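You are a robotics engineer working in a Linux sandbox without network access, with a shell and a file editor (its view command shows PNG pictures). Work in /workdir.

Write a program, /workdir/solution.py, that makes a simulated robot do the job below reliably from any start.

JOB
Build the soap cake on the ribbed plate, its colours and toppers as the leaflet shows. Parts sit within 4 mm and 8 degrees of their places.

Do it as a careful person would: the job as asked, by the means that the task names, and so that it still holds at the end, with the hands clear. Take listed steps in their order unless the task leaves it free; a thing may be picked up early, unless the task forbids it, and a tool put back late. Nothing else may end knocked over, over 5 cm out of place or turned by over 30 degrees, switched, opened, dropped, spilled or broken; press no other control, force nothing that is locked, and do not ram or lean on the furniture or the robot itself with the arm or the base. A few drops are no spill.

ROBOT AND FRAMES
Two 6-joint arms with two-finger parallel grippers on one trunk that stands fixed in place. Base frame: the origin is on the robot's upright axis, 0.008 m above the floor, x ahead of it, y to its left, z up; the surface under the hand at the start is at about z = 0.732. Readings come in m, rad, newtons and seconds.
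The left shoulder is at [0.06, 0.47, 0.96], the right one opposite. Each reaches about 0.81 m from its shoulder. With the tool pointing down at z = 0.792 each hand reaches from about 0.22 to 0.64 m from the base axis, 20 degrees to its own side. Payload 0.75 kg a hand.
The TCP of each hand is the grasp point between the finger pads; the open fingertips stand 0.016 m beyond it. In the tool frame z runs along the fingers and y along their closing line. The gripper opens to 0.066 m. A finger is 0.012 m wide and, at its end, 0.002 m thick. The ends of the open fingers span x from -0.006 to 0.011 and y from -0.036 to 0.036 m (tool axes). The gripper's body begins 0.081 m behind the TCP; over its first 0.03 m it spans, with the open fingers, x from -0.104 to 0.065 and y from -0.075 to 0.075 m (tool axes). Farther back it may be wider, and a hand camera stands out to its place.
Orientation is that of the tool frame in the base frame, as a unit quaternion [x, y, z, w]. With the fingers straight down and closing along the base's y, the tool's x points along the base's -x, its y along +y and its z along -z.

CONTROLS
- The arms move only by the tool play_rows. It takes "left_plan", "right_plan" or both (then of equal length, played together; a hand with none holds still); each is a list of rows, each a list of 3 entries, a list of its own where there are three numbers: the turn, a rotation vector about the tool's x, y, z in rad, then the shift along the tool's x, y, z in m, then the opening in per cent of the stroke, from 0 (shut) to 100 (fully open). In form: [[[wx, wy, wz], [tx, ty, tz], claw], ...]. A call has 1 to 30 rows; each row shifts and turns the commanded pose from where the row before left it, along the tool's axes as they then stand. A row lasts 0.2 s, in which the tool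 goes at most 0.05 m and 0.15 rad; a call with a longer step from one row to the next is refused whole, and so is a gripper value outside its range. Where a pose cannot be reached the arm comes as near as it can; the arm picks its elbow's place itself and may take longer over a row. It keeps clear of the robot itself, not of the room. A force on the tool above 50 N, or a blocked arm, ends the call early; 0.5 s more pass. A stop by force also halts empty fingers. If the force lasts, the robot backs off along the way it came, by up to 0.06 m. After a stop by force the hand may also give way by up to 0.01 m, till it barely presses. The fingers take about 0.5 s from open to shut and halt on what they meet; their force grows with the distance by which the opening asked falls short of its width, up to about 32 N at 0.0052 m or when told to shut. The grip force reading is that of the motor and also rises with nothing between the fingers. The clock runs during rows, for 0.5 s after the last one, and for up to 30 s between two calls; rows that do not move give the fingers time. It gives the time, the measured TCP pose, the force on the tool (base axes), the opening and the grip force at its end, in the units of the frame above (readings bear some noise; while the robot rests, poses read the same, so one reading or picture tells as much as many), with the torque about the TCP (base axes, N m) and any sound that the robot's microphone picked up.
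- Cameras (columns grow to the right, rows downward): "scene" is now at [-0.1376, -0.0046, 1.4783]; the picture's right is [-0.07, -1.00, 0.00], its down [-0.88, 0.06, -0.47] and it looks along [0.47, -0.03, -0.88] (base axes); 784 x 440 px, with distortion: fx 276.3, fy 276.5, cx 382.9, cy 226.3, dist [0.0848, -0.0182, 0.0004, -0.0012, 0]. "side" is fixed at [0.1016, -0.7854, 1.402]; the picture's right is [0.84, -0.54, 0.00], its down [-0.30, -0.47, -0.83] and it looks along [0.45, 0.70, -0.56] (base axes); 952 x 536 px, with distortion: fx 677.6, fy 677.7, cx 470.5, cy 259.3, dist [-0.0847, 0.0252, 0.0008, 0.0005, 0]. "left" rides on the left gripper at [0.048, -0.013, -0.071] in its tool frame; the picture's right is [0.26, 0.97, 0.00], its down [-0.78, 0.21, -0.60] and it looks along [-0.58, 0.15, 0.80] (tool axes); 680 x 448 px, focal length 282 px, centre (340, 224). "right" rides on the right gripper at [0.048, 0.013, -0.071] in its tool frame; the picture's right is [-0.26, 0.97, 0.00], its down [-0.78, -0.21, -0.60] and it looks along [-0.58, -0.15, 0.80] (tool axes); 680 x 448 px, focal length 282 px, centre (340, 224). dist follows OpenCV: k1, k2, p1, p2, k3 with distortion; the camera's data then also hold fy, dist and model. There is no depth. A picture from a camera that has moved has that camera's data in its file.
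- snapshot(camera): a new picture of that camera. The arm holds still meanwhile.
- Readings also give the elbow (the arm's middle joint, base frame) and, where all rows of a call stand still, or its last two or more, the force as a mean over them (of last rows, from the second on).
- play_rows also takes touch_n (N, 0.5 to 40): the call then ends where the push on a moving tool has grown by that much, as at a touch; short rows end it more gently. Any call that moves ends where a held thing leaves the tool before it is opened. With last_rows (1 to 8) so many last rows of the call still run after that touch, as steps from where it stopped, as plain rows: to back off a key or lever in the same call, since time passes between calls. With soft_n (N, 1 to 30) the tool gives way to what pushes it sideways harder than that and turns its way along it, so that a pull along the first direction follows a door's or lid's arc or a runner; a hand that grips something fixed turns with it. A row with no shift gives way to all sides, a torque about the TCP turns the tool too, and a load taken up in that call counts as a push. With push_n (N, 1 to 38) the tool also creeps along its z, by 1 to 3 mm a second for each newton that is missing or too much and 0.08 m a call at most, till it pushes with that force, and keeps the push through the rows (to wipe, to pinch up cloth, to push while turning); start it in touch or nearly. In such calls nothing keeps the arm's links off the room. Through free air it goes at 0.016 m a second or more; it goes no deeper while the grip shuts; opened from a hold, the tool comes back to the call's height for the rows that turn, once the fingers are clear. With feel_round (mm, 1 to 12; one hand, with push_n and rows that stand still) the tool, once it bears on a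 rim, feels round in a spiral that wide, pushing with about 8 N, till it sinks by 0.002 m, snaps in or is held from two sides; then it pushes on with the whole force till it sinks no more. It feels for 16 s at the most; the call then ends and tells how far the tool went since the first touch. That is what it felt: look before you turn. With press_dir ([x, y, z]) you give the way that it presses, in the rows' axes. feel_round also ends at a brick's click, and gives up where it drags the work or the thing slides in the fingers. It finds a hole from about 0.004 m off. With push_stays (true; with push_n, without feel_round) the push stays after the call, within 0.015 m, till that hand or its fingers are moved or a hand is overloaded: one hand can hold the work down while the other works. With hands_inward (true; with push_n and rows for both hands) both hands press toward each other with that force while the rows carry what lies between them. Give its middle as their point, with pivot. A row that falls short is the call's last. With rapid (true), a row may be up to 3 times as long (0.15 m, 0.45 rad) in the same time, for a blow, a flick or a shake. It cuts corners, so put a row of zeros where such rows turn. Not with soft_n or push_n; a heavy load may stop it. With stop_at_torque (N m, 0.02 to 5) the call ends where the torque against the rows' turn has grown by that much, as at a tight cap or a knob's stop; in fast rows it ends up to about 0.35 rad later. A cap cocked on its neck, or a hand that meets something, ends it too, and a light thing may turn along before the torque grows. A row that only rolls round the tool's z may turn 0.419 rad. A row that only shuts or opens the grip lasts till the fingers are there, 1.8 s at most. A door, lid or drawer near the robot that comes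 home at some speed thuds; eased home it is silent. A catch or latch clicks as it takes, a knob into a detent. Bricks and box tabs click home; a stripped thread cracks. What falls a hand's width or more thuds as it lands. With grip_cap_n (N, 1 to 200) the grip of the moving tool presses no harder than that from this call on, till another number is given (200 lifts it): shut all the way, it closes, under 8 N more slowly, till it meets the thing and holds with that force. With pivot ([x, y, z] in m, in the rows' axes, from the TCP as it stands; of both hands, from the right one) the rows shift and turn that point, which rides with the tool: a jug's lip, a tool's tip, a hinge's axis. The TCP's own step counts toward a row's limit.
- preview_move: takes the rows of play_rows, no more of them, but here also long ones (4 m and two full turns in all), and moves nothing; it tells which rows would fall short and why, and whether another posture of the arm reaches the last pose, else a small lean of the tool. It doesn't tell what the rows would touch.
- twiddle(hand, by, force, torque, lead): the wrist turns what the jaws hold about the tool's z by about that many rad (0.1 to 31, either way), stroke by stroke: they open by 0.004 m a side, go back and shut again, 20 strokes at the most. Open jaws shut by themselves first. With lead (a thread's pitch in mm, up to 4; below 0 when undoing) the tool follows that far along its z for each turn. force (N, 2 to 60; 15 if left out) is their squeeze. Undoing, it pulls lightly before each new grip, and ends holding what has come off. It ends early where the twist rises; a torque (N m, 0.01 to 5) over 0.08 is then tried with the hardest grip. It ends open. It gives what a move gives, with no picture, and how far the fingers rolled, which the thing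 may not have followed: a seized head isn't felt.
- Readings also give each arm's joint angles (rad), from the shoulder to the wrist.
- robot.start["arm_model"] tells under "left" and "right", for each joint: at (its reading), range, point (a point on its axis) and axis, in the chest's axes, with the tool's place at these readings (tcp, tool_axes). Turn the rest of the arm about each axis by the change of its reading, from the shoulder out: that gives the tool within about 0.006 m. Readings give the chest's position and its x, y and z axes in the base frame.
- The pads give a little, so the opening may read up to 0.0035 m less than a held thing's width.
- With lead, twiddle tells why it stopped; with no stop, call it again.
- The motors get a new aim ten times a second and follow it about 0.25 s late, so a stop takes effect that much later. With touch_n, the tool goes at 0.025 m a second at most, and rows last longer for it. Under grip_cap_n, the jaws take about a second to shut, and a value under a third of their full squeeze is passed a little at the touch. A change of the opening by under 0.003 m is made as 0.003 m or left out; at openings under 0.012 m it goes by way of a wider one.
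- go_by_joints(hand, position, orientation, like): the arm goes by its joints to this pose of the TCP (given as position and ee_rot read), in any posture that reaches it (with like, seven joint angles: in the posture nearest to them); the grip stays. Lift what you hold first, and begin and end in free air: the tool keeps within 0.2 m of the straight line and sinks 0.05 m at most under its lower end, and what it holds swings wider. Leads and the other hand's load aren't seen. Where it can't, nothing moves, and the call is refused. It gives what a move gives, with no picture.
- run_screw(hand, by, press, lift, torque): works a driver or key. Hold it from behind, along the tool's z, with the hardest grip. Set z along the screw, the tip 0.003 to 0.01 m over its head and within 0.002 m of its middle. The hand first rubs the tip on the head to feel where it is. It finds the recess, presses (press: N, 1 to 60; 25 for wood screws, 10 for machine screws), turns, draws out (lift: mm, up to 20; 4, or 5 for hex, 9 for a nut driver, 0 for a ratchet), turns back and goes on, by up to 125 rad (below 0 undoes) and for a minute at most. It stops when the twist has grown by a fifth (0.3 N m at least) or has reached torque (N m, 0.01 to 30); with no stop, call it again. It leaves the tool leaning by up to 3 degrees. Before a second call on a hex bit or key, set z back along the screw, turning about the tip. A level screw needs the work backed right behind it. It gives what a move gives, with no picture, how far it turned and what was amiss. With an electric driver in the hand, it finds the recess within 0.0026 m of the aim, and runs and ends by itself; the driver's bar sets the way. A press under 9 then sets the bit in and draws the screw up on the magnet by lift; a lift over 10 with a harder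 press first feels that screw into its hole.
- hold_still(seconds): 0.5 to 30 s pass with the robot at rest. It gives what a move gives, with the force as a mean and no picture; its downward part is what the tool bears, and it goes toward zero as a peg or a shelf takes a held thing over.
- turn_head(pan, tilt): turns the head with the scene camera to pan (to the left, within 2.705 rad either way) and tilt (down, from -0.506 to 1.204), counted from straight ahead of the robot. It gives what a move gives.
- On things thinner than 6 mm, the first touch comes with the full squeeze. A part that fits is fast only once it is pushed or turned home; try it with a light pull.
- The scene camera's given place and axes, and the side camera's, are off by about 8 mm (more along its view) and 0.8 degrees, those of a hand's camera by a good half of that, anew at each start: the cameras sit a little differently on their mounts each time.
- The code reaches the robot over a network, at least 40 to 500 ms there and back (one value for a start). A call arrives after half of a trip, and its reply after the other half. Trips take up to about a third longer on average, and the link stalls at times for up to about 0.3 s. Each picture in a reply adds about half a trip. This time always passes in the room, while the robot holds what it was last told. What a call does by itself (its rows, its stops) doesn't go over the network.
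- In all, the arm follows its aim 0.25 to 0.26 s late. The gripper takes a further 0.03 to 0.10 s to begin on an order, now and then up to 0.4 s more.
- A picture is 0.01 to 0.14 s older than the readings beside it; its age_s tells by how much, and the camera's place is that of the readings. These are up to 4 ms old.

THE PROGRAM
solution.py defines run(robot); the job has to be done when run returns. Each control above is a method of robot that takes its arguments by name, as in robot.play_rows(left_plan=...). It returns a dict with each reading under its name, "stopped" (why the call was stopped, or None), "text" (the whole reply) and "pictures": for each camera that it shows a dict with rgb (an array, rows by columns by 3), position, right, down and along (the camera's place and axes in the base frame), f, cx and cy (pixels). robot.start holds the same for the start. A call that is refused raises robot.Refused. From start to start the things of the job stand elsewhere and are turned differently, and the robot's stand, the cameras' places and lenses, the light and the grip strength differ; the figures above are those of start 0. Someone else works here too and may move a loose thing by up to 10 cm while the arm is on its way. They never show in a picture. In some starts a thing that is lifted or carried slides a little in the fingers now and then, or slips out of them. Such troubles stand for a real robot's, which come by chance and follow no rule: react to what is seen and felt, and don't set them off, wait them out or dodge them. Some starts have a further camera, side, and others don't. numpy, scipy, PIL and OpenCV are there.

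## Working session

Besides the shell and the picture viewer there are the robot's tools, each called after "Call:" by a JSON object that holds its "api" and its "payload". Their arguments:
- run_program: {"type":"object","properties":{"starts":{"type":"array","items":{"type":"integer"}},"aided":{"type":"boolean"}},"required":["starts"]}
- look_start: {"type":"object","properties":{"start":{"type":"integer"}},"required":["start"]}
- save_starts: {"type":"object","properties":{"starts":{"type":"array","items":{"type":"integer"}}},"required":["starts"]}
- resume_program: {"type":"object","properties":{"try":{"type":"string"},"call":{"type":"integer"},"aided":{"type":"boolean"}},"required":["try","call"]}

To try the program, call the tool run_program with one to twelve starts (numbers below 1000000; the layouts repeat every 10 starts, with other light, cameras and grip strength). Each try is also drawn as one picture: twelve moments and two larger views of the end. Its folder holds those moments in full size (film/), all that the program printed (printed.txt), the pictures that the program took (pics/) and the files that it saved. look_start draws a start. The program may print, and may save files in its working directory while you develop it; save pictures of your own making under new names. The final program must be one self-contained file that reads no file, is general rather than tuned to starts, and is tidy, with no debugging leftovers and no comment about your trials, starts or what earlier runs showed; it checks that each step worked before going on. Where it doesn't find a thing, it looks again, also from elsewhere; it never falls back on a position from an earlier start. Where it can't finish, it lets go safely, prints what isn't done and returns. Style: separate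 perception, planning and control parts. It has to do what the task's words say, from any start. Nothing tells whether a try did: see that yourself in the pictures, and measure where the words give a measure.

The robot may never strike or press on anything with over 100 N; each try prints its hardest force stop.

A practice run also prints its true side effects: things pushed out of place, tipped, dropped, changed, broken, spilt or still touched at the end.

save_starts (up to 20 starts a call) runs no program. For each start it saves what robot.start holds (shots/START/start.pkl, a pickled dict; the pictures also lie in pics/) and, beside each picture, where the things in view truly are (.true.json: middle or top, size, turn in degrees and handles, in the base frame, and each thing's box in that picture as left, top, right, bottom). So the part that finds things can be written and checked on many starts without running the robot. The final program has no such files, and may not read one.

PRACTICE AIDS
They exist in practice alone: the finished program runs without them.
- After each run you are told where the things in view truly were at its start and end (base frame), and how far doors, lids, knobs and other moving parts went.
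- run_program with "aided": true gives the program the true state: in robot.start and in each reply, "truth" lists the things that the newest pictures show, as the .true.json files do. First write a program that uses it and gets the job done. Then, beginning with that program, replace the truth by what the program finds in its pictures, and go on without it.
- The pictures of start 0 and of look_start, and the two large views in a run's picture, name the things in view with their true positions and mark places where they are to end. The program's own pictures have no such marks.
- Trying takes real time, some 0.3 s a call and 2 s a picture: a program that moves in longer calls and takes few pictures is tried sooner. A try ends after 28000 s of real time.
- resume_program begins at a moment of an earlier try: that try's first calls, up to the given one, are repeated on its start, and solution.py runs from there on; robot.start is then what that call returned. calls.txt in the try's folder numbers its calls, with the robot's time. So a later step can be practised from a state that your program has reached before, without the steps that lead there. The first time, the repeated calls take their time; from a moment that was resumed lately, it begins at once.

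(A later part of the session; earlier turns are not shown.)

```bash
cd /workdir; cat src/40_survey.py src/60_control.py
```

```text
# =============================================================================
# Perception: what lies where
# =============================================================================

PARTS = {"pink": ["wedge", "rose"], "purple": ["wedge"], "yellow": ["wedge"], "green": ["wedge"],
         "brown": ["core"], "red": ["berry"], "white": ["swirl"]}
RACKS = ["rack of 4", "rack of 5"]
KINDS = {"wood": RACKS, **PARTS}
WORK_AREA = np.array([[0.12, -0.9], [1.05, 0.9]])
WORK_MIDDLE = np.array([0.48, 0, 0.735])    # roughly; the true level is measured


def blobs(mask, least=6):
    """Patches of a mask, the largest first, each as its pixels."""
    count, index, stats, _ = cv2.connectedComponentsWithStats(mask.astype(np.uint8))
    for number in sorted(range(1, count), key=lambda n: -stats[n, 4]):
        left, top, width, height, area = stats[number]
        if area >= least:
            patch = index[top:top + height, left:left + width] == number
            yield np.argwhere(patch)[:, ::-1] + [left, top]


def table_outline(view):
    table = cv2.morphologyEx(view.labels["table"].astype(np.uint8), cv2.MORPH_OPEN, None)
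    return cv2.convexHull(next(blobs(table), np.zeros((1, 2))).astype(np.int32))[:, 0]


def covered_table(view):
    """Where something stands before the table, within the table's outline."""
    within = cv2.fillConvexPoly(np.zeros(view.size[::-1], np.uint8), table_outline(view), 1)
    return cv2.erode(within, None, iterations=3) > view.labels["table"]


def move_to_pixel(thing, view, pixel):
    thing.pose = shift(view.on_level(pixel, thing.centre[2]) - thing.centre) @ thing.pose


def stand_on(thing, eye, level):
    """Give a thing of unknown size the size at which it stands on the table; returns the factor."""
    factor = (eye[2] - level) / (eye[2] - thing.pose[2, 3])
    thing.shape = thing.shape.scaled(factor)
    thing.pose = shift((thing.pose[:3, 3] - eye) * (factor - 1)) @ thing.pose
    return factor


def find_leaflet(view, level):
    """The leaflet, from the largest notch in the table's outline."""
    white = cv2.morphologyEx(view.labels["white"].astype(np.uint8), cv2.MORPH_CLOSE, None)
    sheets = cv2.morphologyEx(white * covered_table(view), cv2.MORPH_OPEN, None)
    for pixels in islice(blobs(sheets, 300), 3):
        def border(axis, pick, keep):
            at = np.unique(pixels[:, axis])[keep]
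            return siegelslopes([pick(pixels[pixels[:, axis] == a, 1 - axis]) for a in at], at)

        slope, start = border(0, max, slice(5, -5))
        sides = border(1, min, slice(1, -3)), border(1, max, slice(1, -3))
        ends = [np.linalg.solve([[-slope, 1], [1, -lean]], [start, at]) for lean, at in sides]
        left, right = view.on_level(np.add(ends, [[-0.5, 0.5], [0.5, 0.5]]), level)
        if 0.28 < length(left - right) < 0.65:
            pose = shift((left + right) / 2) @ turn(2, heading(left - right) - np.pi / 2)
            leaflet = Thing(leaflet_shape(length(left - right)), "white", pose)
            if fit([view], [leaflet], [], doubt(0.2, 1, 5, 1), 5).count > 40:
                return leaflet
    return None


def rest_doubt(thing, level, height):
    """How far off the pose of a part at rest may be."""
    perched = thing.corners[:, 2].min() > level + 4 * MM
    return doubt(8 if perched or thing.toppled else 0.3, 12, 5, 4 if perched else height)


def find_in_hand(view, part, tool, others):
    """Fit a held part, which may have slid or swung between the fingers; tells if it is there."""
    axes = np.kron(np.eye(2), tool[:3, :3])
    prior = axes @ np.diag([1.5 * DEG, 3 * DEG, 2 * DEG, 1 * MM, 1 * MM, 1 * MM]) ** 2 @ axes.T
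    across, guesses = unit(np.cross(tool[:3, 1], part.pose[:3, 2])), []
    cants, swing_odds = ((0, -12, 12, -24, 24), 0.75) if part.shape.name in HEADS else ((0,), 0.9)
    for drop, angle, cant in product((0, 5, 11), (0, -15, 15, -35, 35), cants):
        swung = twist(np.r_[(angle * tool[:3, 1] + cant * across) * DEG, 0, 0, 0])
        guesses.append((about(carry(tool, PAD), swung) @ shift(-drop * MM * Z),
                        0.9 ** np.count_nonzero([drop, cant]) * (swing_odds if angle else 1)))
    return best_fit([view], [part], others, guesses, prior, 9)


class World:
    """All that is known of the table."""

    def __init__(self):
        self.scale, self.level = 1.0, WORK_MIDDLE[2]
        self.shapes = kit_shapes(self.scale)
        self.plate = Thing(self.shapes["plate"], "white", shift(WORK_MIDDLE))
        self.leaflet = None
        self.table = None       # corners of the part of the table top that the head sees
        self.loose = []         # parts that are not yet in their places, and the racks
        self.held = []          # the part in a hand, if there is one
        self.built = {}         # the part in each filled place
        self.unsure = set()     # places that need a look to tell whether they are well filled
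        self.refuted = []       # parts that a close look has shown not to be there

    def rescale(self, factor):
        self.scale *= factor
        self.shapes = kit_shapes(self.scale)
        self.plate.shape = self.shapes["plate"]

    @property
    def cake(self):
        return [self.plate, *self.built.values()]

    @property
    def things(self):
        return [*self.cake, *self.loose, *self.held] + ([self.leaflet] if self.leaflet else [])

    def table_spots(self, spacing, inset=0.05):
        """A grid of points on the table top."""
        spots = np.array(list(product(*(np.arange(*span, spacing) for span in WORK_AREA.T),
                                      [self.level])))
        edges = ConvexHull(self.table[:, :2]).equations
        return spots[(spots[:, :2] @ edges[:, :2].T + edges[:, 2]).max(1) < -inset]

    def others(self, thing):
        return [other for other in self.things if other is not thing]

    def parts(self, kind):
        return [thing for thing in self.loose if thing.kind == kind]

    def on_cake(self, part):
        return length((part.centre - self.plate.centre)[:2]) < self.plate.shape.radius

    def forget(self, thing):
        self.loose = [other for other in self.loose if other is not thing]

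    def below(self, place):
        """The place of the part that carries a topper."""
        return next(other for other in self.built if other.slot == place.slot and other.name not in HEADS)

    def seat(self, place):
        """The pose of a part that sits in its place."""
        size = self.scale * MM
        if place.name in HEADS:
            carrier = self.built[self.below(place)]
            return carrier.pose @ shift((carrier.shape.height - PEG["height"] * size) * Z)
        floor = self.plate.pose @ shift(PLATE["floor"] * size * Z)
        if place.name == "wedge":
            return floor @ turn(2, place.slot * np.pi / 4) @ shift(WEDGE["hole_at"] * size * X)
        return floor

    def vacate(self, place):
        """Count a place as not filled, and so the topper's place above it."""
        for other in [*self.built, *self.unsure]:
            if other == place or other.slot == place.slot and other.name in HEADS:
                self.built.pop(other, None)
                self.unsure.discard(other)

    def move_cake(self, plate_pose):
        move = plate_pose @ inv(self.plate.pose)
        for thing in self.cake:
            thing.pose = move @ thing.pose

    def level_cake(self):
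        self.move_cake(at_rest(self.plate.shape, self.plate.pose, self.level))

    def fit_cake(self, view, guesses, prior, reach, **limits):
        before, firm = self.plate.pose, [thing for thing in self.cake if thing.shape.name not in HEADS]
        found = best_fit([view], firm, self.things, guesses, prior, reach, **limits)
        for topper in set(self.cake) - set(firm):
            topper.pose = self.plate.pose @ inv(before) @ topper.pose
        return found

    def track_cake(self, view):
        """Measure the cake in a close look; tells whether it is about where it was."""
        guesses = [(np.eye(4), 1)] + [(shift(5 * MM * way), 0.95) for way in ring(6)]
        return self.fit_cake(view, guesses, doubt(0.3, 1.5, 2, 2), 9)

    def find_cake(self, view, height_doubt=3):
        """Look for the plate, with what stands on it, anywhere in a picture."""
        before, evidence = self.plate.pose, plate_evidence(view, self.plate)
        for part in self.built.values():
            evidence[view.labels[part.colour]] = 1
        evidence[(evidence > 0) & ~covered_table(view) | view.mask([self.leaflet])] = 0
        whole = Shape("cake", [Solid(carry(inv(before), thing.corners)) for thing in self.cake], [])
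        probe = Thing(whole, "white", before)
        for reach in (250, 20):
            move_to_pixel(probe, view, slide(view, probe, evidence, reach)[0])
        guesses = [(probe.pose @ turn(2, yaw) @ inv(before), 0.95 + 0.05 * np.cos(yaw))
                   for yaw in np.arange(0, 360 if self.built else 45, 11.25) * DEG]
        found = self.fit_cake(view, guesses, doubt(0.5, 8, 15, height_doubt), 7, enough=0.35, plenty=1)
        if not self.built:
            yaw = heading(self.plate.pose[:, 0])
            self.move_cake(self.plate.pose @ turn(2, wrap(yaw, np.pi / 4) - yaw))
        return found

    def judge(self, view, place):
        """Whether a close look shows a place well filled; None if it shows too little of it."""
        seat = self.seat(place)
        part = Thing(self.shapes[place.name], place.colour, seat, length(seat[:3, 3] - view.eye))
        others = [thing for thing in self.things
                  if thing.kind != place.kind or length(thing.centre - part.centre) > 0.02]
        result = fit([view], [part], others, doubt(1.5, 3, 2, 1.5), 8)
        top = seat @ shift(part.shape.height * Z)
        miss = untwist(inv(top) @ least_move(part.shape, seat, part.pose) @ top)
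        if result.shown < 22:
            return None
        if not (result.good and length(miss[3:]) < 4 * MM and length(miss[:3]) < 7 * DEG):
            return False
        part.pose = seat
        fit([view], [part], others, doubt(0.3, 2, 1.5, 0.3), 8)
        self.loose = [thing for thing in self.loose if thing in others]
        self.built[place] = part
        self.unsure.discard(place)
        return True

    def credit(self, place):
        """How many looks may speak against a place before it no longer counts as filled."""
        if place not in self.built:
            return 0
        return 2 if np.isinf(self.built[place].seen_from) else 5

    def grounds(self, view, pixel, above):
        """Heights of the surfaces on which a thing seen at this pixel could stand."""
        spot = view.on_level(pixel, self.level + above)
        inside = (spot[:2] > WORK_AREA[0]).all() and (spot[:2] < WORK_AREA[1]).all()
        levels = [self.level] if inside and view.shows(spot[None], self.things, -MM)[0] else []
        for thing in self.things:
            if thing is not self.leaflet and thing.shape.name not in HEADS:
                top = thing.corners[:, 2].max()
                spot = view.on_level(pixel, top + above)
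                if (thing.distance(spot - (above + 2 * MM) * Z) < 3 * MM
                        and view.shows(spot[None], self.things, -MM)[0]
                        and all(abs(top - level) > 4 * MM for level in levels)):
                    levels.append(top)
        return levels

    def recognise(self, view, colour, pixels, evidence):
        """The thing that explains a patch of colour best, if any does."""
        middle, guesses, breadth = pixels.mean(0), [], 3 if len(pixels) > 1500 else 1
        for name in KINDS[colour]:
            shape = self.shapes[name]
            for level in self.grounds(view, middle, shape.height * 0.45):
                spot = view.on_level(middle, level + shape.height * 0.45)
                zoom = view.f / ((spot - view.eye) @ view.pose[:3, 2])
                if not 0.4 < len(pixels) / (shape.radius * shape.height * zoom ** 2) < 15:
                    continue
                reach = np.ptp(pixels, axis=0).max() / 2 + 3
                for face, poses in enumerate(shape.rests(36 if name in RACKS else 18)):
                    things = [Thing(shape, colour, shift([*spot[:2], level]) @ pose) for pose in poses]
                    slid = [(*slide(view, thing, evidence, reach), face, thing) for thing in things]
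                    guesses += sorted(slid, key=lambda guess: -guess[1])[:(1 if face else 3) * breadth]
        enough = max([0.45] + [score - 0.2 for _, score, _, _ in guesses])
        best, best_worth = None, 0
        for pixel, score, face, thing in guesses:
            if score >= enough:
                move_to_pixel(thing, view, pixel)
                reach = 5 * MM * view.f / length(thing.centre - view.eye)
                if breadth > 1:
                    pixel, score = slide(view, thing, evidence, 2 * reach)
                    move_to_pixel(thing, view, pixel)
                result = self.settle(view, thing, reach)
                worth = result.closeness + score + 0.3 * result.hole + 0.5 * thing.seen_from * (face == 0)
                worth -= 0.1 * (thing.corners[:, 2].min() > self.level + 5 * MM)
                framed = view.frames(view.project(thing.corners)).mean()
                if result.good and worth > best_worth and framed > (0.9 if thing.shape.name in HEADS else 0.6):
                    best, best_worth = thing, worth
        return best

    def settle(self, view, thing, reach):
        """Fit a thing that lies at rest, letting it tilt only where the picture asks for that."""
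        if thing.shape.name in RACKS and not view.fingers:
            result = fit([view], [thing], self.things, doubt(0.3, 5, 20, 20), reach + 4)
            stand_on(thing, view.eye, self.level)
        else:
            result = fit([view], [thing], self.things, rest_doubt(thing, self.level, 1.2), reach + 2)
        thing.seen_from = length(thing.centre - view.eye)
        return result

    def presence(self, view, thing):
        """Share of a thing's place in the picture that has its colour; None if it is hidden."""
        corners = thing.shape.solids[0].corners
        mix = np.random.default_rng(0).dirichlet(np.full(len(corners), 2 / len(corners)), 60)
        points = carry(thing.pose, mix @ corners)
        points = points[view.shows(points, self.others(thing), 0)]
        column, row = view.project(points).round().astype(int).T
        counts = {colour: label[row, column].sum() for colour, label in view.labels.items()}
        return counts[thing.colour] / sum(counts.values()) if sum(counts.values()) > 40 else None

    def find_again(self, views, part):
        """A part as the last of some close looks shows it; the others settle how a topper lies."""
        self.forget(part)
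        self.review(views[-1])
        found = [thing for thing in self.parts(part.kind) if length(thing.centre - part.centre) < 0.04]
        if not found:
            self.refuted.append(part)
            raise Trouble(f"the {part.shape.name} is not where it was seen")
        part = min(found, key=lambda thing: length(thing.centre - part.centre))
        if part.shape.name in HEADS:
            self.orient(views, part)
        return part

    def explained(self, view, known):
        """Where the colour in a picture is that of a known thing, or the white of the room."""
        spots = self.table_spots(0.02, inset=0.01)
        spots = np.vstack([spots, spots - 0.08 * X])
        spots = spots[((spots - view.eye) @ view.pose[:3, 2] > 0.01) & ~PLATFORM.hides(view.eye, spots, 0)]
        room = np.ones(view.size[::-1], np.uint8)
        if len(spots):
            cv2.fillConvexPoly(room, cv2.convexHull(view.project(spots).astype(np.int32)), 0)
        explained = (view.mask(known, grow=1) | (room > 0)) & view.labels["white"]
        for colour in KINDS:
            alike = [thing for thing in known if thing.colour == colour]
            explained |= view.mask(alike, grow=1) & view.labels[colour]
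        return explained

    def ground_under(self, thing):
        """Height of the surface that a thing most likely rests on."""
        lowest = np.r_[thing.centre[:2], thing.corners[:, 2].min()]
        tops = [other.corners[:, 2].max() for other in self.others(thing) if other.distance(lowest) < 0.015]
        return min([self.level, *tops], key=lambda top: abs(top - lowest[2]))

    def orient(self, views, topper):
        """Settle how a topper lies, from its outline in some close looks and from its height."""
        others, ground = self.others(topper), np.r_[topper.centre[:2], self.ground_under(topper)]
        evidence = [np.float32(view.labels[topper.colour] & ~self.explained(view, others))
                    - view.labels["table"] for view in views]

        def worth(guess):
            upright = tilt_of(guess.pose) < DEG
            closeness = fit(views, [guess], others, doubt(0.5 if upright else 12, 12, 5, 2), 10).closeness
            cover = np.mean([slide(view, guess, each, 0, halo=14)[1] for view, each in zip(views, evidence)])
            hovering = abs(guess.corners[:, 2].min() - ground[2])
            return 1.5 * closeness + cover - 12 * hovering + 0.13 * upright

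        best = max((replace(topper, pose=shift(ground) @ pose) for pose in np.vstack(topper.shape.rests(16))),
                   key=worth)
        topper.pose = at_rest(topper.shape, best.pose, ground[2])

    def review(self, view):
        """Check the known things against a picture, and add those that are new in it."""
        doubtful = []
        for thing in self.loose:
            presence, distance = self.presence(view, thing), length(thing.centre - view.eye)
            if presence is None or distance > (0.35 if view.fingers else 2):
                continue
            if presence < 0.25:
                self.forget(thing)
            elif presence < 0.6 or distance < max(thing.seen_from, 0.22):
                kept = replace(thing)
                result = self.settle(view, thing, 5 * MM * view.f / distance)
                if result.support < 0.75 or result.hole < 0.4 or kept.seen_from > 0.4 > distance:
                    self.forget(thing)
                    doubtful.append(thing if result.good else kept)
        self.discover(view)
        self.loose += [thing for thing in doubtful
                       if not any(other.colour == thing.colour and other.distance(thing.centre) < 0.01
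                                  for other in self.loose)]

    def discover(self, view):
        explained = self.explained(view, self.things)
        for colour in PARTS if view.fingers else KINDS:
            fresh = view.labels[colour] & ~explained
            fresh = cv2.morphologyEx(fresh.astype(np.uint8), cv2.MORPH_OPEN, None)
            bridged = cv2.dilate(fresh * np.uint8(colour != "white"), None, iterations=6)
            for pixels in blobs(fresh | (bridged & view.labels["white"]), 9):
                for _ in range(3):
                    pixels = pixels[fresh[pixels[:, 1], pixels[:, 0]] > 0]
                    evidence = fresh.astype(np.float32) - view.labels["table"]
                    thing = len(pixels) >= 9 and self.recognise(view, colour, pixels, evidence)
                    if not thing:
                        break
                    explained |= view.mask([thing], grow=2) & view.labels[colour]
                    fresh[explained] = 0
                    self.add(thing, view)

    def add(self, thing, view):
        """Take in a newly seen thing, unless a closer look has shown otherwise."""
        rivals = [other for other in self.things
                  if min(other.distance(thing.centre), thing.distance(other.centre)) < 3 * MM]
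        refuted = any(other.kind == thing.kind and length(other.centre - thing.centre) < 0.012
                      for other in self.refuted)
        if thing.seen_from > 0.45 and (view.fingers or refuted):
            return
        if all(other in self.loose and other.shape.name not in RACKS
               and other.seen_from > 0.8 * thing.seen_from for other in rivals):
            self.loose = [other for other in self.loose if other not in rivals] + [thing]


# =============================================================================
# Control: moving the arms and the head
# =============================================================================

class Lag:
    """Learns how far beyond its goal each joint has to be commanded.

    That is the sum of a drifting offset, a share of the joint's load, and its friction.
    """
    NOISE = np.array([1.7, 3.5, 3, 3, 3, 3]) * 1e-3

    def __init__(self):
        self.terms = np.transpose([[0, -7, 0, 0, 0, 0], [0, -2, -2, 0, 0, 0],
                                   [1.5, 15, 5, 1, 1, 1]]) * 1e-3
        spread = np.transpose([[4, 6, 5, 4, 4, 4], [0, 1, 1.5, 0, 0, 0], [1, 4, 3, 1, 1, 1]]) * 1e-3
        self.doubt = spread[:, :, None] ** 2 * np.eye(3)

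    def predict(self, torque, way):
        return self.terms[:, 0] + self.terms[:, 1] * torque + self.terms[:, 2] * way

    def learn(self, torque, way, lag, travelled):
        self.doubt[:, 0, 0] += 0.0007 ** 2 + 0.003 ** 2 * travelled
        causes = np.column_stack([np.ones(6), torque, way])
        spread = np.einsum("jab,jb->ja", self.doubt, causes)
        gain = spread * ((np.abs(way) == 1) / ((spread * causes).sum(1) + self.NOISE ** 2))[:, None]
        self.terms += gain * (lag - self.predict(torque, way)).clip(-0.02, 0.02)[:, None]
        self.doubt -= gain[:, :, None] * spread[:, None]


class Arm:
    """One arm. Its poses are true ones; it works out what the motors have to be told."""

    def __init__(self, robot, side):
        self.robot, self.side = robot, side
        self.model, self.lag = ArmModel(side, robot.start), Lag()
        self.light = None                   # how its camera sees colours
        self.load = self.in_hand = None     # the held part, and its pose in the tool frame
        self.opening = STROKE
        self.read(robot.start)
        self.command, self.in_step, self.parked = self.q, False, False

    def read(self, reply):
        position, quaternion, joints, self.width = (
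            reply[f"{self.side}_{name}"] for name in ("position", "ee_rot", "joint angles", "grip_width"))
        pose = shift(position)
        pose[:3, :3] = Rotation.from_quat(quaternion).as_matrix()
        self.update(self.model.sharpen(np.delete(joints, 2) * self.model.signs, pose, 2e-3, 3e-4))

    def update(self, q):
        self.q, self.tool = q, self.model.tool(q)
        if self.load:
            self.load.pose = self.tool @ self.in_hand

    def look(self):
        picture = self.robot.snapshot(camera=self.side)["pictures"][self.side]
        self.update(self.model.sharpen(self.q, camera_pose(picture) @ inv(self.model.mount), 3e-4, 1e-4))
        fingers = Thing(fingers_shape(self.width), "white", self.tool)
        return View(picture, self.model.camera(self.q), self.light, fingers)

    def play(self, commands, **options):
        rows, claw = [], float(np.clip(100 * self.opening / STROKE, 0, 100))
        for command in np.clip(commands, JOINT_MIN, JOINT_MAX):
            stride = length((self.model.nominal(command) - self.model.nominal(self.command))[:3, 3])
            count = int(max(stride / 0.035, np.abs(command - self.command).sum() / 0.145)) + 2
            poses = np.array([self.model.nominal(q) for q in np.linspace(self.command, command, count)])
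            steps = [untwist(step).tolist() for step in inv(poses[:-1]) @ poses[1:]]
            rows += [[step[:3], step[3:], claw] for step in steps]
            self.command = command
        rows += [[[0] * 3, [0] * 3, claw]] * 3      # time for the arm to come to rest
        self.parked = False
        for first in range(0, len(rows), 30):
            reply = self.robot.play_rows(**{f"{self.side}_plan": rows[first:first + 30]}, **options)
            self.read(reply)
            if reply["stopped"]:
                self.command = self.q + self.lag.predict(self.model.gravity(self.q), 0)
                self.in_step = False
                raise Trouble(f"the {self.side} arm was stopped: {reply['stopped']}")

    def get_in_step(self):
        """Rows are relative, so the commanded pose has to be set anew once it is in doubt."""
        pose = self.model.nominal(self.command)
        with suppress(self.robot.Refused):
            reply = self.robot.go_by_joints(
                hand=self.side, position=pose[:3, 3].tolist(),
                orientation=Rotation.from_matrix(pose[:3, :3]).as_quat().tolist(),
                like=np.insert(self.command * self.model.signs, 2, 0).tolist())
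            self.read(reply)
            self.in_step = not reply["stopped"]

    def follow(self, path, free=True):
        """Go through some postures; `free` tells that the hand touches nothing at the end."""
        start, way, commands = self.q, np.zeros(6), []
        for before, q in zip([start, *path], path):
            way, torque = np.clip(way + (q - before) / 0.001, -1, 1), self.model.gravity(q)
            commands.append(q + self.lag.predict(torque, way))
        self.play(commands)
        if free:
            self.lag.learn(torque, way, self.command - self.q, length(self.q - start))
            self.in_step &= np.abs(self.q - path[-1]).max() < 0.03

    def line_to(self, tool, point=PAD):
        """Postures that take a point of the tool along a straight line."""
        spin = untwist(inv(self.tool) @ tool) * [1, 1, 1, 0, 0, 0]
        way = carry(tool, point) - carry(self.tool, point)
        path = [self.q]
        for share in np.linspace(0, 1, int(length(way) / (8 * MM) + length(spin) / 0.1) + 2)[1:]:
            pose = shift(share * way) @ self.tool @ about(point, twist(share * spin))
            path.append(self.model.solve(pose, path[-1], point))
        return path[1:]

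    def glide(self, tool, point=PAD, free=True):
        self.follow(self.line_to(tool, point), free)

    def align(self, tool, point, tolerance, tries=5):
        """Glide, and correct till the point is in place; gives what it still misses by."""
        for _ in range(tries):
            self.glide(tool, point)
            miss = carry(self.tool, point) - carry(tool, point)
            if length(miss * [1, 1, 0.4]) < tolerance:
                break
        return miss

    def rise(self, height):
        self.glide(shift(height * Z) @ self.tool)

    def squeeze(self, force):
        self.play([self.command], grip_cap_n=force)

    def grip(self):
        """Shut the fingers gently, then firmly."""
        self.opening = 0
        self.squeeze(6)
        self.squeeze(20)

    def release(self):
        self.load, self.opening = None, opening_for(self.width, taking=False)
        self.play([self.command])


class Body:
    """Both arms and the head. One arm works at a time, and the other waits aside."""

    def __init__(self, robot, world):
        self.robot, self.world = robot, world
        self.arms = {side: Arm(robot, side) for side in ("left", "right")}
        self.models = [arm.model for arm in self.arms.values()]
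        self.head_error = np.eye(4)

    def move(self, arm, q):
        load = carry(arm.in_hand, arm.load.shape.corners) if arm.load else ()
        arm.follow(route(arm.model, arm.q, q, max(arm.width, arm.opening),
                         self.world.others(arm.load), self.world.level, load))
        if not arm.in_step:
            arm.get_in_step()

    def park(self, but=None):
        for arm in self.arms.values():
            if arm is not but and not arm.parked:
                spot = [0.27, 0.62 * arm.model.outward, self.world.level + 0.18]
                self.move(arm, arm.model.postures(tool_pose(spot, 0, 0)))
                arm.parked = True

    def travel(self, arm, q):
        self.park(but=arm)
        self.move(arm, q)

    def look_from(self, side, q):
        self.travel(self.arms[side], q)
        return self.arms[side].look()

    def overview(self, pan=0.0, tilt=0.85):
        """The head camera's view of the table, with both arms out of the way."""
        self.park()
        self.robot.turn_head(pan=pan, tilt=tilt)
        picture = self.robot.snapshot(camera="scene")["pictures"]["scene"]
        view = View(picture, camera_pose(picture) @ self.head_error)
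        view.balance(measure_light([view], self.world.plate.centre, 0.26))
        return view
```

```bash
cd /workdir; cat src/20_shapes.py; cat exp/dev.py exp/x3.py; cat exp/pr.sh exp/ev.sh; ls runs | tail
```

```text
# =============================================================================
# Models: the things on the table
# =============================================================================

# Proportions of the kit; its size is measured anew at each run.
PLATE = dict(radius=98, brim=8, floor=8.9, rim_in=81.9, rim_out=86.3, rim=15,
             rib_from=32.3, rib_width=2.65, rib=14.45)
WEDGE = dict(inner=28.15, hole_at=56.3, outer=80.5, gap=2.28, height=44.7, hole=4.47,
             band_low=16.5, band_high=22.7)
CORE = dict(radius=26.5, height=61.2, hole=4.4)
PEG = dict(radius=3.5, height=11)
HEADS = {  # mean outline above the peg, as radius and height
    "swirl": [(10.3, 11), (12.1, 15), (10.9, 22), (7, 29), (0.4, 36.5)],
    "rose": [(15.8, 11), (18.4, 17), (16.3, 27.5), (10.4, 38), (0.4, 49.3)],
    "berry": [(7.7, 11), (11.2, 13), (11.9, 16.5), (11.8, 20), (11.2, 24), (9.1, 28), (5.7, 31),
              (2.5, 32.6)],
}
LYING = {  # the ways a topper can lie, in degrees from upright, and how unsteady each is
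    "swirl": {76: 40, 118: 5}, "rose": {45: 6, 118: 12}, "berry": {64: 4, 94: 8, 130: 8, 162: 8},
}
RACK = dict(pitch=50, width=44, height=19)

# The leaflet's layout, in widths of the sheet from the middle of its lower edge.
SHEET_HEIGHT = 0.707
SHEET_LEAN = 28.5 * DEG
PANEL_COLUMNS = np.linspace(-0.476, 0.476, 5)
PANEL_ROWS = np.linspace(0.635, 0.024, 4)
ICON_INSET = np.array([0.026, 0.022])
TOP_VIEW, TOP_VIEW_RADIUS = np.array([0.297, 0.111]), 0.068

# What tells an edge in a picture: the thing's colour ends, it gets darker, the shade changes
# on the thing, it changes from the thing to one of the same colour, or either of the first two.
PAINT, SHADE, CREASE, FAINT, DULL = range(5)
EDGE = np.dtype([(name, float, 3) for name in ("point", "along", "outward", "front", "back")]
                + [("sign", int), ("rough", float)])


def marks(points, along, outward, front, back=None, sign=PAINT, rough=0.0):
    """Points of an edge, which shows where the face `front` is seen and `back` is not."""
    edge = np.zeros(len(points), EDGE)
    values = points, along, outward, front, -front if back is None else back, sign, rough
    for name, value in zip(EDGE.names, values):
        edge[name] = value
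    return edge


def corner(points, one, other, sign=PAINT, inward=False):
    """The edge between two faces, as an outline from either side."""
    outward = (one + other) * (-1 if inward else 1)
    return [marks(points, np.cross(one, other), outward, *faces, sign=sign)
            for faces in ((one, other), (other, one))]


def crease(points, one, other):
    return marks(points, np.cross(one, other), one - other, one, -other, CREASE)


def hole_edge(radius, height):
    spokes = ring(16)
    return marks(spokes * radius + height * Z, np.cross(Z, spokes), -spokes, Z, sign=SHADE)


def between(start, end, count):
    return start + np.outer((np.arange(count) + 0.7) / (count + 0.4), end - start)


def lathe(profile, sides=24):
    return Solid(np.vstack([ring(sides) * radius + height * Z for radius, height in profile]))


@dataclass(eq=False)
class Shape:
    """A kind of thing. Its frame has z up and the origin in its underside."""
    name: str
    solids: list
    edges: list
    roughness: tuple = ()           # of each solid's outline, where the solids are round
    undersides: tuple = (-Z,)       # directions that can point down at rest
    period: float = 2 * np.pi       # of its symmetry about z; 0 if it is round

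    def __post_init__(self):
        self.corners = np.vstack([solid.corners for solid in self.solids])
        self.height = self.corners[:, 2].max()
        self.centre = self.height / 2 * Z
        self.radius = length(self.corners - self.centre).max()

    def scaled(self, factor):
        edges = [edge.copy() for edge in self.edges]
        for edge in edges:
            edge["point"] *= factor
        return replace(self, edges=edges,
                       solids=[Solid(solid.corners * factor) for solid in self.solids])

    def rests(self, turns):
        """For each underside, the poses in which it lies on it with its centre over the origin."""
        poses = []
        for down in self.undersides:
            lying = turn(1, np.arccos(-down[2])) @ turn(2, -heading(down))
            lying[:3, 3] = -np.r_[carry(lying, self.centre)[:2], min(self.corners @ lying[2, :3])]
            period = self.period if abs(down[2]) == 1 else 2 * np.pi
            poses.append(turn(2, np.arange(turns if period else 1) * period / turns) @ lying)
        return poses

    def edges_from(self, eye):
        """Its edges that face an eye, given in the shape's own frame."""
        outlines = [marks(*solid.outline(eye), unit(eye - solid.centre), rough=rough)
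                    for solid, rough in zip(self.solids, self.roughness)]
        edges = np.concatenate(self.edges + outlines)
        sight = unit(eye - edges["point"])
        front, back = ((edges[face] * sight).sum(1) for face in ("front", "back"))
        edges = edges[(front > 0.1) & (back < -0.1 * (edges["sign"] == CREASE))]
        beyond = 2 if outlines else 1       # an outline shows neither behind nor before another solid
        for solid in self.solids if len(self.solids) > 1 else ():
            edges = edges[~solid.hides(eye, eye + beyond * (edges["point"] - eye), -0.2 * MM)]
        return edges


def plate_shape(radius, brim, floor, rim_in, rim_out, rim, rib_from, rib_width, rib):
    spokes = ring(96, 0.5)
    edges = corner(spokes * radius + brim * Z, spokes, Z) + corner(spokes * radius, spokes, -Z)
    walls = [(spokes * rim_out, spokes, rim), (spokes * rim_in, -spokes, rim)]
    for along, side in product(ring(8, 0.5), (1, -1)):
        face = side * np.cross(Z, along)
        walls.append((between(along * rib_from, along * rim_in * 0.94, 10) + face * rib_width / 2,
                      face, rib))
    for foot, face, height in walls:
        edges += corner(foot + height * Z, face, Z, DULL, inward=True)
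        edges += corner(foot + floor * Z, face, -Z, DULL, inward=True)
    body = lathe([(radius, 0), (radius, brim), (rim_out, floor)], 32)
    return Shape("plate", [body], edges, period=np.pi / 4)


def wedge_shape(inner, hole_at, outer, gap, height, hole, band_low, band_high):
    half = np.pi / 8
    narrow = inner * np.tan(half) - gap / np.cos(half)
    arc = np.linspace(-1, 1, 7) * (half - np.arcsin(gap / outer))
    plan = np.array([[inner, narrow, 0], [inner, -narrow, 0]]
                    + [[outer * np.cos(a), outer * np.sin(a), 0] for a in arc]) - hole_at * X
    ends = np.roll(plan, -1, 0)
    faces = unit(np.cross(ends - plan, Z))
    edges = [hole_edge(hole, height)]
    for start, end, face, before in zip(plan, ends, faces, np.roll(faces, 1, 0)):
        line = between(start, end, round(length(end - start) / outer * 20))
        for level, band, cap in ((height, band_high, Z), (0, band_low, -Z)):
            edges += corner(line + level * Z, face, cap, DULL)
            edges.append(crease(line + level * Z, face, cap))
            edges.append(marks(line[::2] + band * Z, end - start, -cap, face))
        edges += corner(between(start, start + height * Z, 10), face, before, DULL)
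    return Shape("wedge", [Solid(np.vstack([plan, plan + height * Z]))], edges,
                 undersides=(-Z, Z, faces[1], faces[-1], X, -X))


def core_shape(radius, height, hole):
    body = lathe([(radius, 0), (radius, height)], 48)
    spokes = ring(32)
    edges = [hole_edge(hole, height), crease(spokes * radius + height * Z, spokes, Z),
             crease(spokes * radius, spokes, -Z)]
    return Shape("core", [body], edges, (0,), (-Z, Z, X), period=0)


def topper_shape(name, radius, height):
    profile = np.array(HEADS[name]) * MM
    solids = [lathe(profile), lathe([(radius, 0), (radius, height * 1.3)])]
    rough = profile[:, 0].max() * (0.015 if name == "berry" else 0.05)
    undersides = (-Z, *(np.sin(a * DEG) * X - np.cos(a * DEG) * Z for a in LYING[name]))
    return Shape(name, solids, [], (rough, 0), undersides, period=0)


def rack_shape(holes, pitch, width, height):
    plan = ring(4, 0.5) * [holes * pitch, width, 0] / np.sqrt(2)
    edges = []
    for start, end in zip(plan, np.roll(plan, -1, 0)):
        line, face = between(start, end, 10), unit(np.cross(end - start, Z))
        edges += corner(line, face, -Z) + corner(line + height * Z, face, Z)
    return Shape(f"rack of {holes}", [Solid(np.vstack([plan, plan + height * Z]))], edges,
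                 period=np.pi)


def fingers_shape(width):
    """The fingers as their own hand's camera sees them, in the tool frame."""
    lines = [((-1.5, 0, 15.5), (-16, 4.1, -24.5), X), ((-1.5, 0, 15.5), (8.5, 0, 15.5), -Z),
             ((8.5, 1.7, 15.5), (14.5, 14.8, -14.5), -Y)]
    edges = []
    for side, (start, end, darker) in product((1, -1), lines):
        start, end = (np.array([start, end]) * MM + width / 2 * Y) * [1, side, 1]
        edges.append(marks(between(start, end, 14), end - start, darker * [1, side, 1], -Z,
                           sign=SHADE))
    return Shape("fingers", finger_solids(width), edges)


OPEN_FINGERS = fingers_shape(STROKE)


def on_sheet(spots, width):
    """Places on the leaflet's print, in the leaflet's frame, whose x points behind it."""
    return np.asarray(spots) * width @ [-Y, np.sin(SHEET_LEAN) * X + np.cos(SHEET_LEAN) * Z]


def leaflet_shape(width):
    right, up = on_sheet(np.eye(2), 1)
    edges = []

    def line(start, end, outward, **look):
        start, end = on_sheet([start, end], width)
        edges.append(marks(between(start, end, 20), end - start, outward, np.cross(right, up),
                           **look))

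    line((-0.5, 0), (0.5, 0), -up)
    for side in (1, -1):
        line((side / 2, 0), (side / 2, SHEET_HEIGHT / 4), side * right)
        for x in PANEL_COLUMNS:
            line((x, PANEL_ROWS[0]), (x, PANEL_ROWS[2]), side * right, sign=SHADE, rough=0.7 * MM)
        for y in PANEL_ROWS:
            line((PANEL_COLUMNS[0], y), (PANEL_COLUMNS[-1], y), side * up, sign=SHADE,
                 rough=0.7 * MM)
    sheet = on_sheet(list(product((-0.5, 0.5), (0, SHEET_HEIGHT))), width)
    return Shape("leaflet", [Solid(np.vstack([sheet, sheet * [1.2, 1, 0]]))], edges)


def kit_shapes(scale):
    def metres(proportions):
        return {name: value * MM for name, value in proportions.items()}

    shapes = [plate_shape(**metres(PLATE)), wedge_shape(**metres(WEDGE)),
              core_shape(**metres(CORE)), *(topper_shape(name, **metres(PEG)) for name in HEADS),
              *(rack_shape(holes, **metres(RACK)) for holes in (4, 5))]
    return {shape.name: shape.scaled(scale) for shape in shapes}


def least_move(shape, start, end):
    """The move that takes a shape from one pose to another, with no needless spin if it is round."""
    if shape.period:
        return end @ inv(start)
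    return shift(end[:3, 3]) @ swing(start[:3, 2], end[:3, 2]) @ shift(-start[:3, 3])


def at_rest(shape, pose, level):
    """The pose into which a shape settles on a level surface."""
    down = min((pose[:3, :3] @ side for side in shape.undersides), key=lambda side: side[2])
    if shape.period or pose[2, 2] > 0.9:
        pose = about(carry(pose, shape.centre), swing(down, -Z)) @ pose
    return shift((level - carry(pose, shape.corners)[:, 2].min()) * Z) @ pose


def tipped(shape, axis):
    """The move that tips a standing shape over an edge of its underside, till its axis is as given."""
    move = swing(Z, axis)
    return about(shape.corners[np.argmin(shape.corners @ move[2, :3])], move)


def centred(shape, in_hand):
    """The pose in the tool frame into which closing fingers push a shape."""
    across = carry(in_hand, shape.corners)[:, 1]
    return shift(-(across.min() + across.max()) / 2 * Y) @ in_hand


@dataclass(eq=False)
class Thing:
    shape: Shape
    colour: str
    pose: np.ndarray
    seen_from: float = np.inf       # distance of the nearest look at it so far

    @property
    def centre(self):
        return carry(self.pose, self.shape.centre)

    @property
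    def corners(self):
        return carry(self.pose, self.shape.corners)

    @property
    def kind(self):
        return self.colour, self.shape.name

    @property
    def toppled(self):
        return self.shape.name in HEADS and tilt_of(self.pose) > 20 * DEG

    def distance(self, points):
        local = carry(inv(self.pose), points)
        return np.min([solid.distance(local) for solid in self.shape.solids], axis=0)

    def hides(self, eye, points, margin):
        hidden = np.zeros(len(points), bool)
        aside = length(np.cross(unit(points - eye), self.centre - eye))
        near = aside < self.shape.radius + margin
        if near.any():
            back = inv(self.pose)
            for solid in self.shape.solids:
                hidden[near] |= solid.hides(carry(back, eye), carry(back, points[near]), margin)
        return hidden


# The robot's own deck, with the feet of the arms.
PLATFORM = Thing(Shape("platform", [box((-0.4, 0.185), (-0.62, 0.62), (0, 0.838))]
                       + [box((-0.02, 0.14), (y - 0.08, y + 0.08), (0, 1.02)) for y in (-0.47, 0.47)],
                       []), "white", np.eye(4))


@dataclass(frozen=True)
class Place:
    """A place in the cake. Slots count leftward from the far one; None is the middle."""
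    colour: str
    name: str
    slot: int | None

    @property
    def kind(self):
        return self.colour, self.name

    def __str__(self):
        where = "the middle" if self.slot is None else f"slot {self.slot}"
        return f"the {self.colour} {self.name} in {where}"


# ---- development only: logging ----
import pickle as _pk, time as _tm, traceback as _tb, sys as _sys
np.set_printoptions(linewidth=200,suppress=True,precision=3)
class _D: fits=[]; log=[]; job=None; n=0; truth=None; marks=[]
class _Rec:
    def __init__(s,r): s._r=r; s.start=r.start; s.Refused=r.Refused; _D.log=[('start',{},{k:v for k,v in r.start.items() if k!='pictures'})]; _D.n=0; _D.marks=[]
    def __getattr__(s,name):
        def call(**kw):
            w=_D.job.world
            if _D.log[-1][0]=='snapshot' and getattr(_D,'view',None) is not None:
                v=_D.view; _D.marks.append(dict(n=_D.n,where=_D.where,pose=v.pose,light=getattr(v,'light',None),scale=w.scale,level=w.level,things=[(t.shape.name,t.colour,t.pose,'held' if t in w.held else 'cake' if t in w.cake else 'loose') for t in w.things if t is not w.leaflet],tool=v.fingers[0].pose if v.fingers else None))
            _D.n+=1
            try: r=getattr(s._r,name)(**kw)
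            except s.Refused as e: _D.log.append((name,kw,str(e))); _p('REFUSED',name,e); raise
            c=dict(r); c['pictures']={k:{a:b for a,b in p.items() if a!='rgb'} for k,p in r.get('pictures',{}).items()}
            if name=='snapshot':
                _D.where='/'.join(f.name for f in _tb.extract_stack()[:-1] if f.name not in('call','look','run','build','advance','<module>','w') and f.filename.split('/')[-1][:2] in('so','60','70','75','80','<s'))
                if type(s._r).__name__=='Mock': cv2.imwrite('%03d_%s.png'%(_D.n,kw['camera']),r['pictures'][kw['camera']]['rgb'][:,:,::-1])
            if r.get('stopped'): _p('STOP',r['stopped'])
            _D.log.append((name,kw,c)); return r
        return call
def _p(*a): print('[%d]'%_D.n,*a,flush=True)
def _six(P): return (untwist(P)*np.r_[[1/DEG]*3,[1e3]*3]).round(1)
def _wrap(cls,name,before=None,after=None):
    f=getattr(cls,name) if cls else globals()[name]
    def w(*a,**k):
        b=before(*a,**k) if before else None; r=f(*a,**k)
        if after: after(r,b,*a,**k)
        return r
    setattr(cls,name,w) if cls else globals().__setitem__(name,w)
def _sd(s): return 'None' if s is None else '%s fam%s skew%d lean%d cost%.1f q%s'%(s.side,s.grasp.family[0],s.grasp.skew,s.grasp.lean,s.cost,s.q.round(2))
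_wrap(Job,'run',before=lambda s:setattr(_D,'job',s))
_wrap(View,'__init__',before=lambda s,*a,**k:setattr(_D,'view',s))
_wrap(None,'calibrate',after=lambda r,b,*a:_p('calib',r[0][:3,3],'yaw %.1f'%(heading(r[0][:,0])/DEG),'scale %.3f'%(r[1]*_D.job.world.scale),len(r[2]),'misfit',np.percentile(r[2],[50,75,100]).round(1)))
_wrap(LeafletReader,'steps',after=lambda r,b,s:_p('steps',r and ' '.join(p[0].colour+''.join(str(x.slot)[0] for x in p) for p in r)))
_wrap(Handler,'take',before=lambda s,part,place,*a:_p('TAKE',place,part.kind,part.centre,'tilt %d'%(tilt_of(part.pose)/DEG)))
_wrap(Transfer,'take',after=lambda r,b,s:_p('  plan',_sd(r)))
_wrap(Transfer,'put',after=lambda r,b,*a:_p('  put',r[1],_sd(r[0])))
_wrap(Arm,'align',before=lambda *a,**k:_D.n,after=lambda r,b,*a,**k:_p('    align',(r*1e3).round(1),_D.n-b))
_wrap(Arm,'grip',after=lambda r,b,s:_p('  grip %.1f'%(s.width*1e3)))
_wrap(None,'fit',after=lambda *a,**k:_fit(*a,**k))
_wrap(None,'find_in_hand',before=lambda v,p,*a:p.pose,after=lambda r,b,v,p,t,*a:_p('    inhand',bool(r),_six(shift(-PAD)@inv(t)@p.pose@inv(b)@t@shift(PAD)),'sup %.2f'%_D.fit.support,_D.fit.count))
def _rel():
    w=_D.job.world; g=getattr(_D,'place',None)
    return _six(inv(w.seat(g))@least_move(w.held[0].shape,w.seat(g),w.held[0].pose)@w.seat(g)) if w.held and g else ''
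_wrap(Handler,'insert',before=lambda s,a,st,p:setattr(_D,'place',p))
_wrap(Handler,'watch_cake',before=lambda s,*a:s.world.plate.pose,after=lambda r,b,s,*a:_p('    cake',_six(inv(b)@s.world.plate.pose),'sup %.2f'%_D.fit.support,_D.fit.count,'part',_rel()))
def _fit(r,b,v,T,*a,**k): _D.fit=r; _D.fits.append((r,T[0],T[0].pose)); del _D.fits[:-200]
def _judged(r,seat,w,v,p):
    f,t,P=_D.fits[0]
    if r is not None: _p('  JUDGE',p.name,p.slot,r,_six(inv(seat)@least_move(t.shape,seat,P)@seat),'sup %.2f'%f.support,f.shown)
_wrap(World,'judge',before=lambda w,v,p:(_D.fits.clear(),w.seat(p))[1],after=_judged)
_wrap(None,'best_fit',before=lambda *a,**k:_D.fits.clear(),after=lambda r,b,*a,**k:setattr(_D,'fit',max((f[0] for f in _D.fits),key=lambda f:f.closeness)))
_wrap(Scout,'survey',after=lambda r,b,s:_p('survey',s.world.plate.pose[:3,3],dict(Counter(t.shape.name for t in s.world.loose))))
_wrap(Scout,'get_bearings',after=lambda r,b,s:_p('stock',dict(Counter(t.shape.name for t in s.world.loose))))
_run=run
def run(robot):
    t0=_tm.process_time(); _D.view=None
    try: _run(_Rec(robot))
    except Exception: _tb.print_exc(file=_sys.stdout)
    finally: _pk.dump((_D.log,_D.marks),open('log.pkl','wb')); _p('cpu %.0f'%(_tm.process_time()-t0))
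_wrap(None,'best_shove',after=lambda r,b,m,w,T,s:_p('SHOVE',T[0].kind,T[0].centre,r and (r[0],r[1].round(2),(r[3]-r[2])[:3,3])))
_run2=run; _print=print; _D.said=[]; _D.res=[]
def print(*a,**k):
    if str(a[0])[:1]!='[': _D.said.append('%d %s'%(_D.n,str(a[0]).replace('Looking again: ','')[:48]))
    _print(*a,**k)
def run(robot):
    _run2(robot)
    if type(robot).__name__!='Mock': _print(' '*3000); _print(' | '.join(_D.said[-14:]),' '.join(_D.res),'calls',_D.n)


# ---- practice only: lay toppers down first, so that the job has to cope with them ----
_rp=Transfer.relay_poses.func; _D.want=None; _D.laid=Counter(); _D.res=[]
def _relay_poses(s):
    sh=s.thing.shape
    if _D.want: s.thing.shape=replace(sh,undersides=tuple(np.sin(a*DEG)*X-np.cos(a*DEG)*Z for a in _D.want))
    try: return _rp(s)
    finally: s.thing.shape=sh
Transfer.relay_poses=cached_property(_relay_poses); Transfer.relay_poses.__set_name__(Transfer,'relay_poses')
def _truth(name,at):
    T=[x for x in _D.log[-1][2].get('truth') or [] if name in x['name'] and length(at-x['centre'])<.06]
    return min(T,key=lambda x:length(at-x['centre'])) if T else None
_fetch=Job.fetch
def _fetch2(s,places):
    name=places[0].name; up=[p for p in s.world.parts(places[0].kind) if not p.toppled and p.centre[0]<.62]
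    if up and _D.laid[name]<dict(swirl=4,berry=2,rose=1).get(name,0):
        _D.laid[name]+=1; _D.want=({'swirl':60,'rose':100,'berry':86}[name],)
        try: s.handler.take(up[0],None); s.handler.deliver(None)
        finally: _D.want=None
    else: _fetch(s,places)
Job.fetch=_fetch2
def _sdn(r,b,s,arm,stand):
    T=_truth(b.shape.name,b.centre); _D.res.append('%s%d>%s'%(b.shape.name[0],tilt_of(stand.tool@inv(stand.grasp.pose))/DEG,T and round(T['tilt']))); _p('SETDOWN',_D.res[-1])
_wrap(Handler,'set_down',before=lambda s,arm,st:arm.load,after=_sdn)
#!/bin/sh
# usage: exp/pr.sh RUN START [from] [to]
f=$(ls -d /workdir/runs/$(printf %03d $1)_start$2)/printed.txt
awk -v a=${3:-0} -v b=${4:-99999} '{ if (match($0,/^\[[0-9]+\]/)) n=substr($0,2,RLENGTH-2)+0; if (n>=a && n<=b) print }' $f
#!/bin/sh
/workdir/exp/pr.sh "$@" | grep -E -v "align|inhand True|cake \[|JUDGE.*True|TAKE|plan [lr]|put True|grip |steps|STOP" | cut -c1-${W:-130}
015_start3
015_start9
016_start0
016_start3
016_start5
016_start8
017_start0
017_start7
017_start8
017_start9
```

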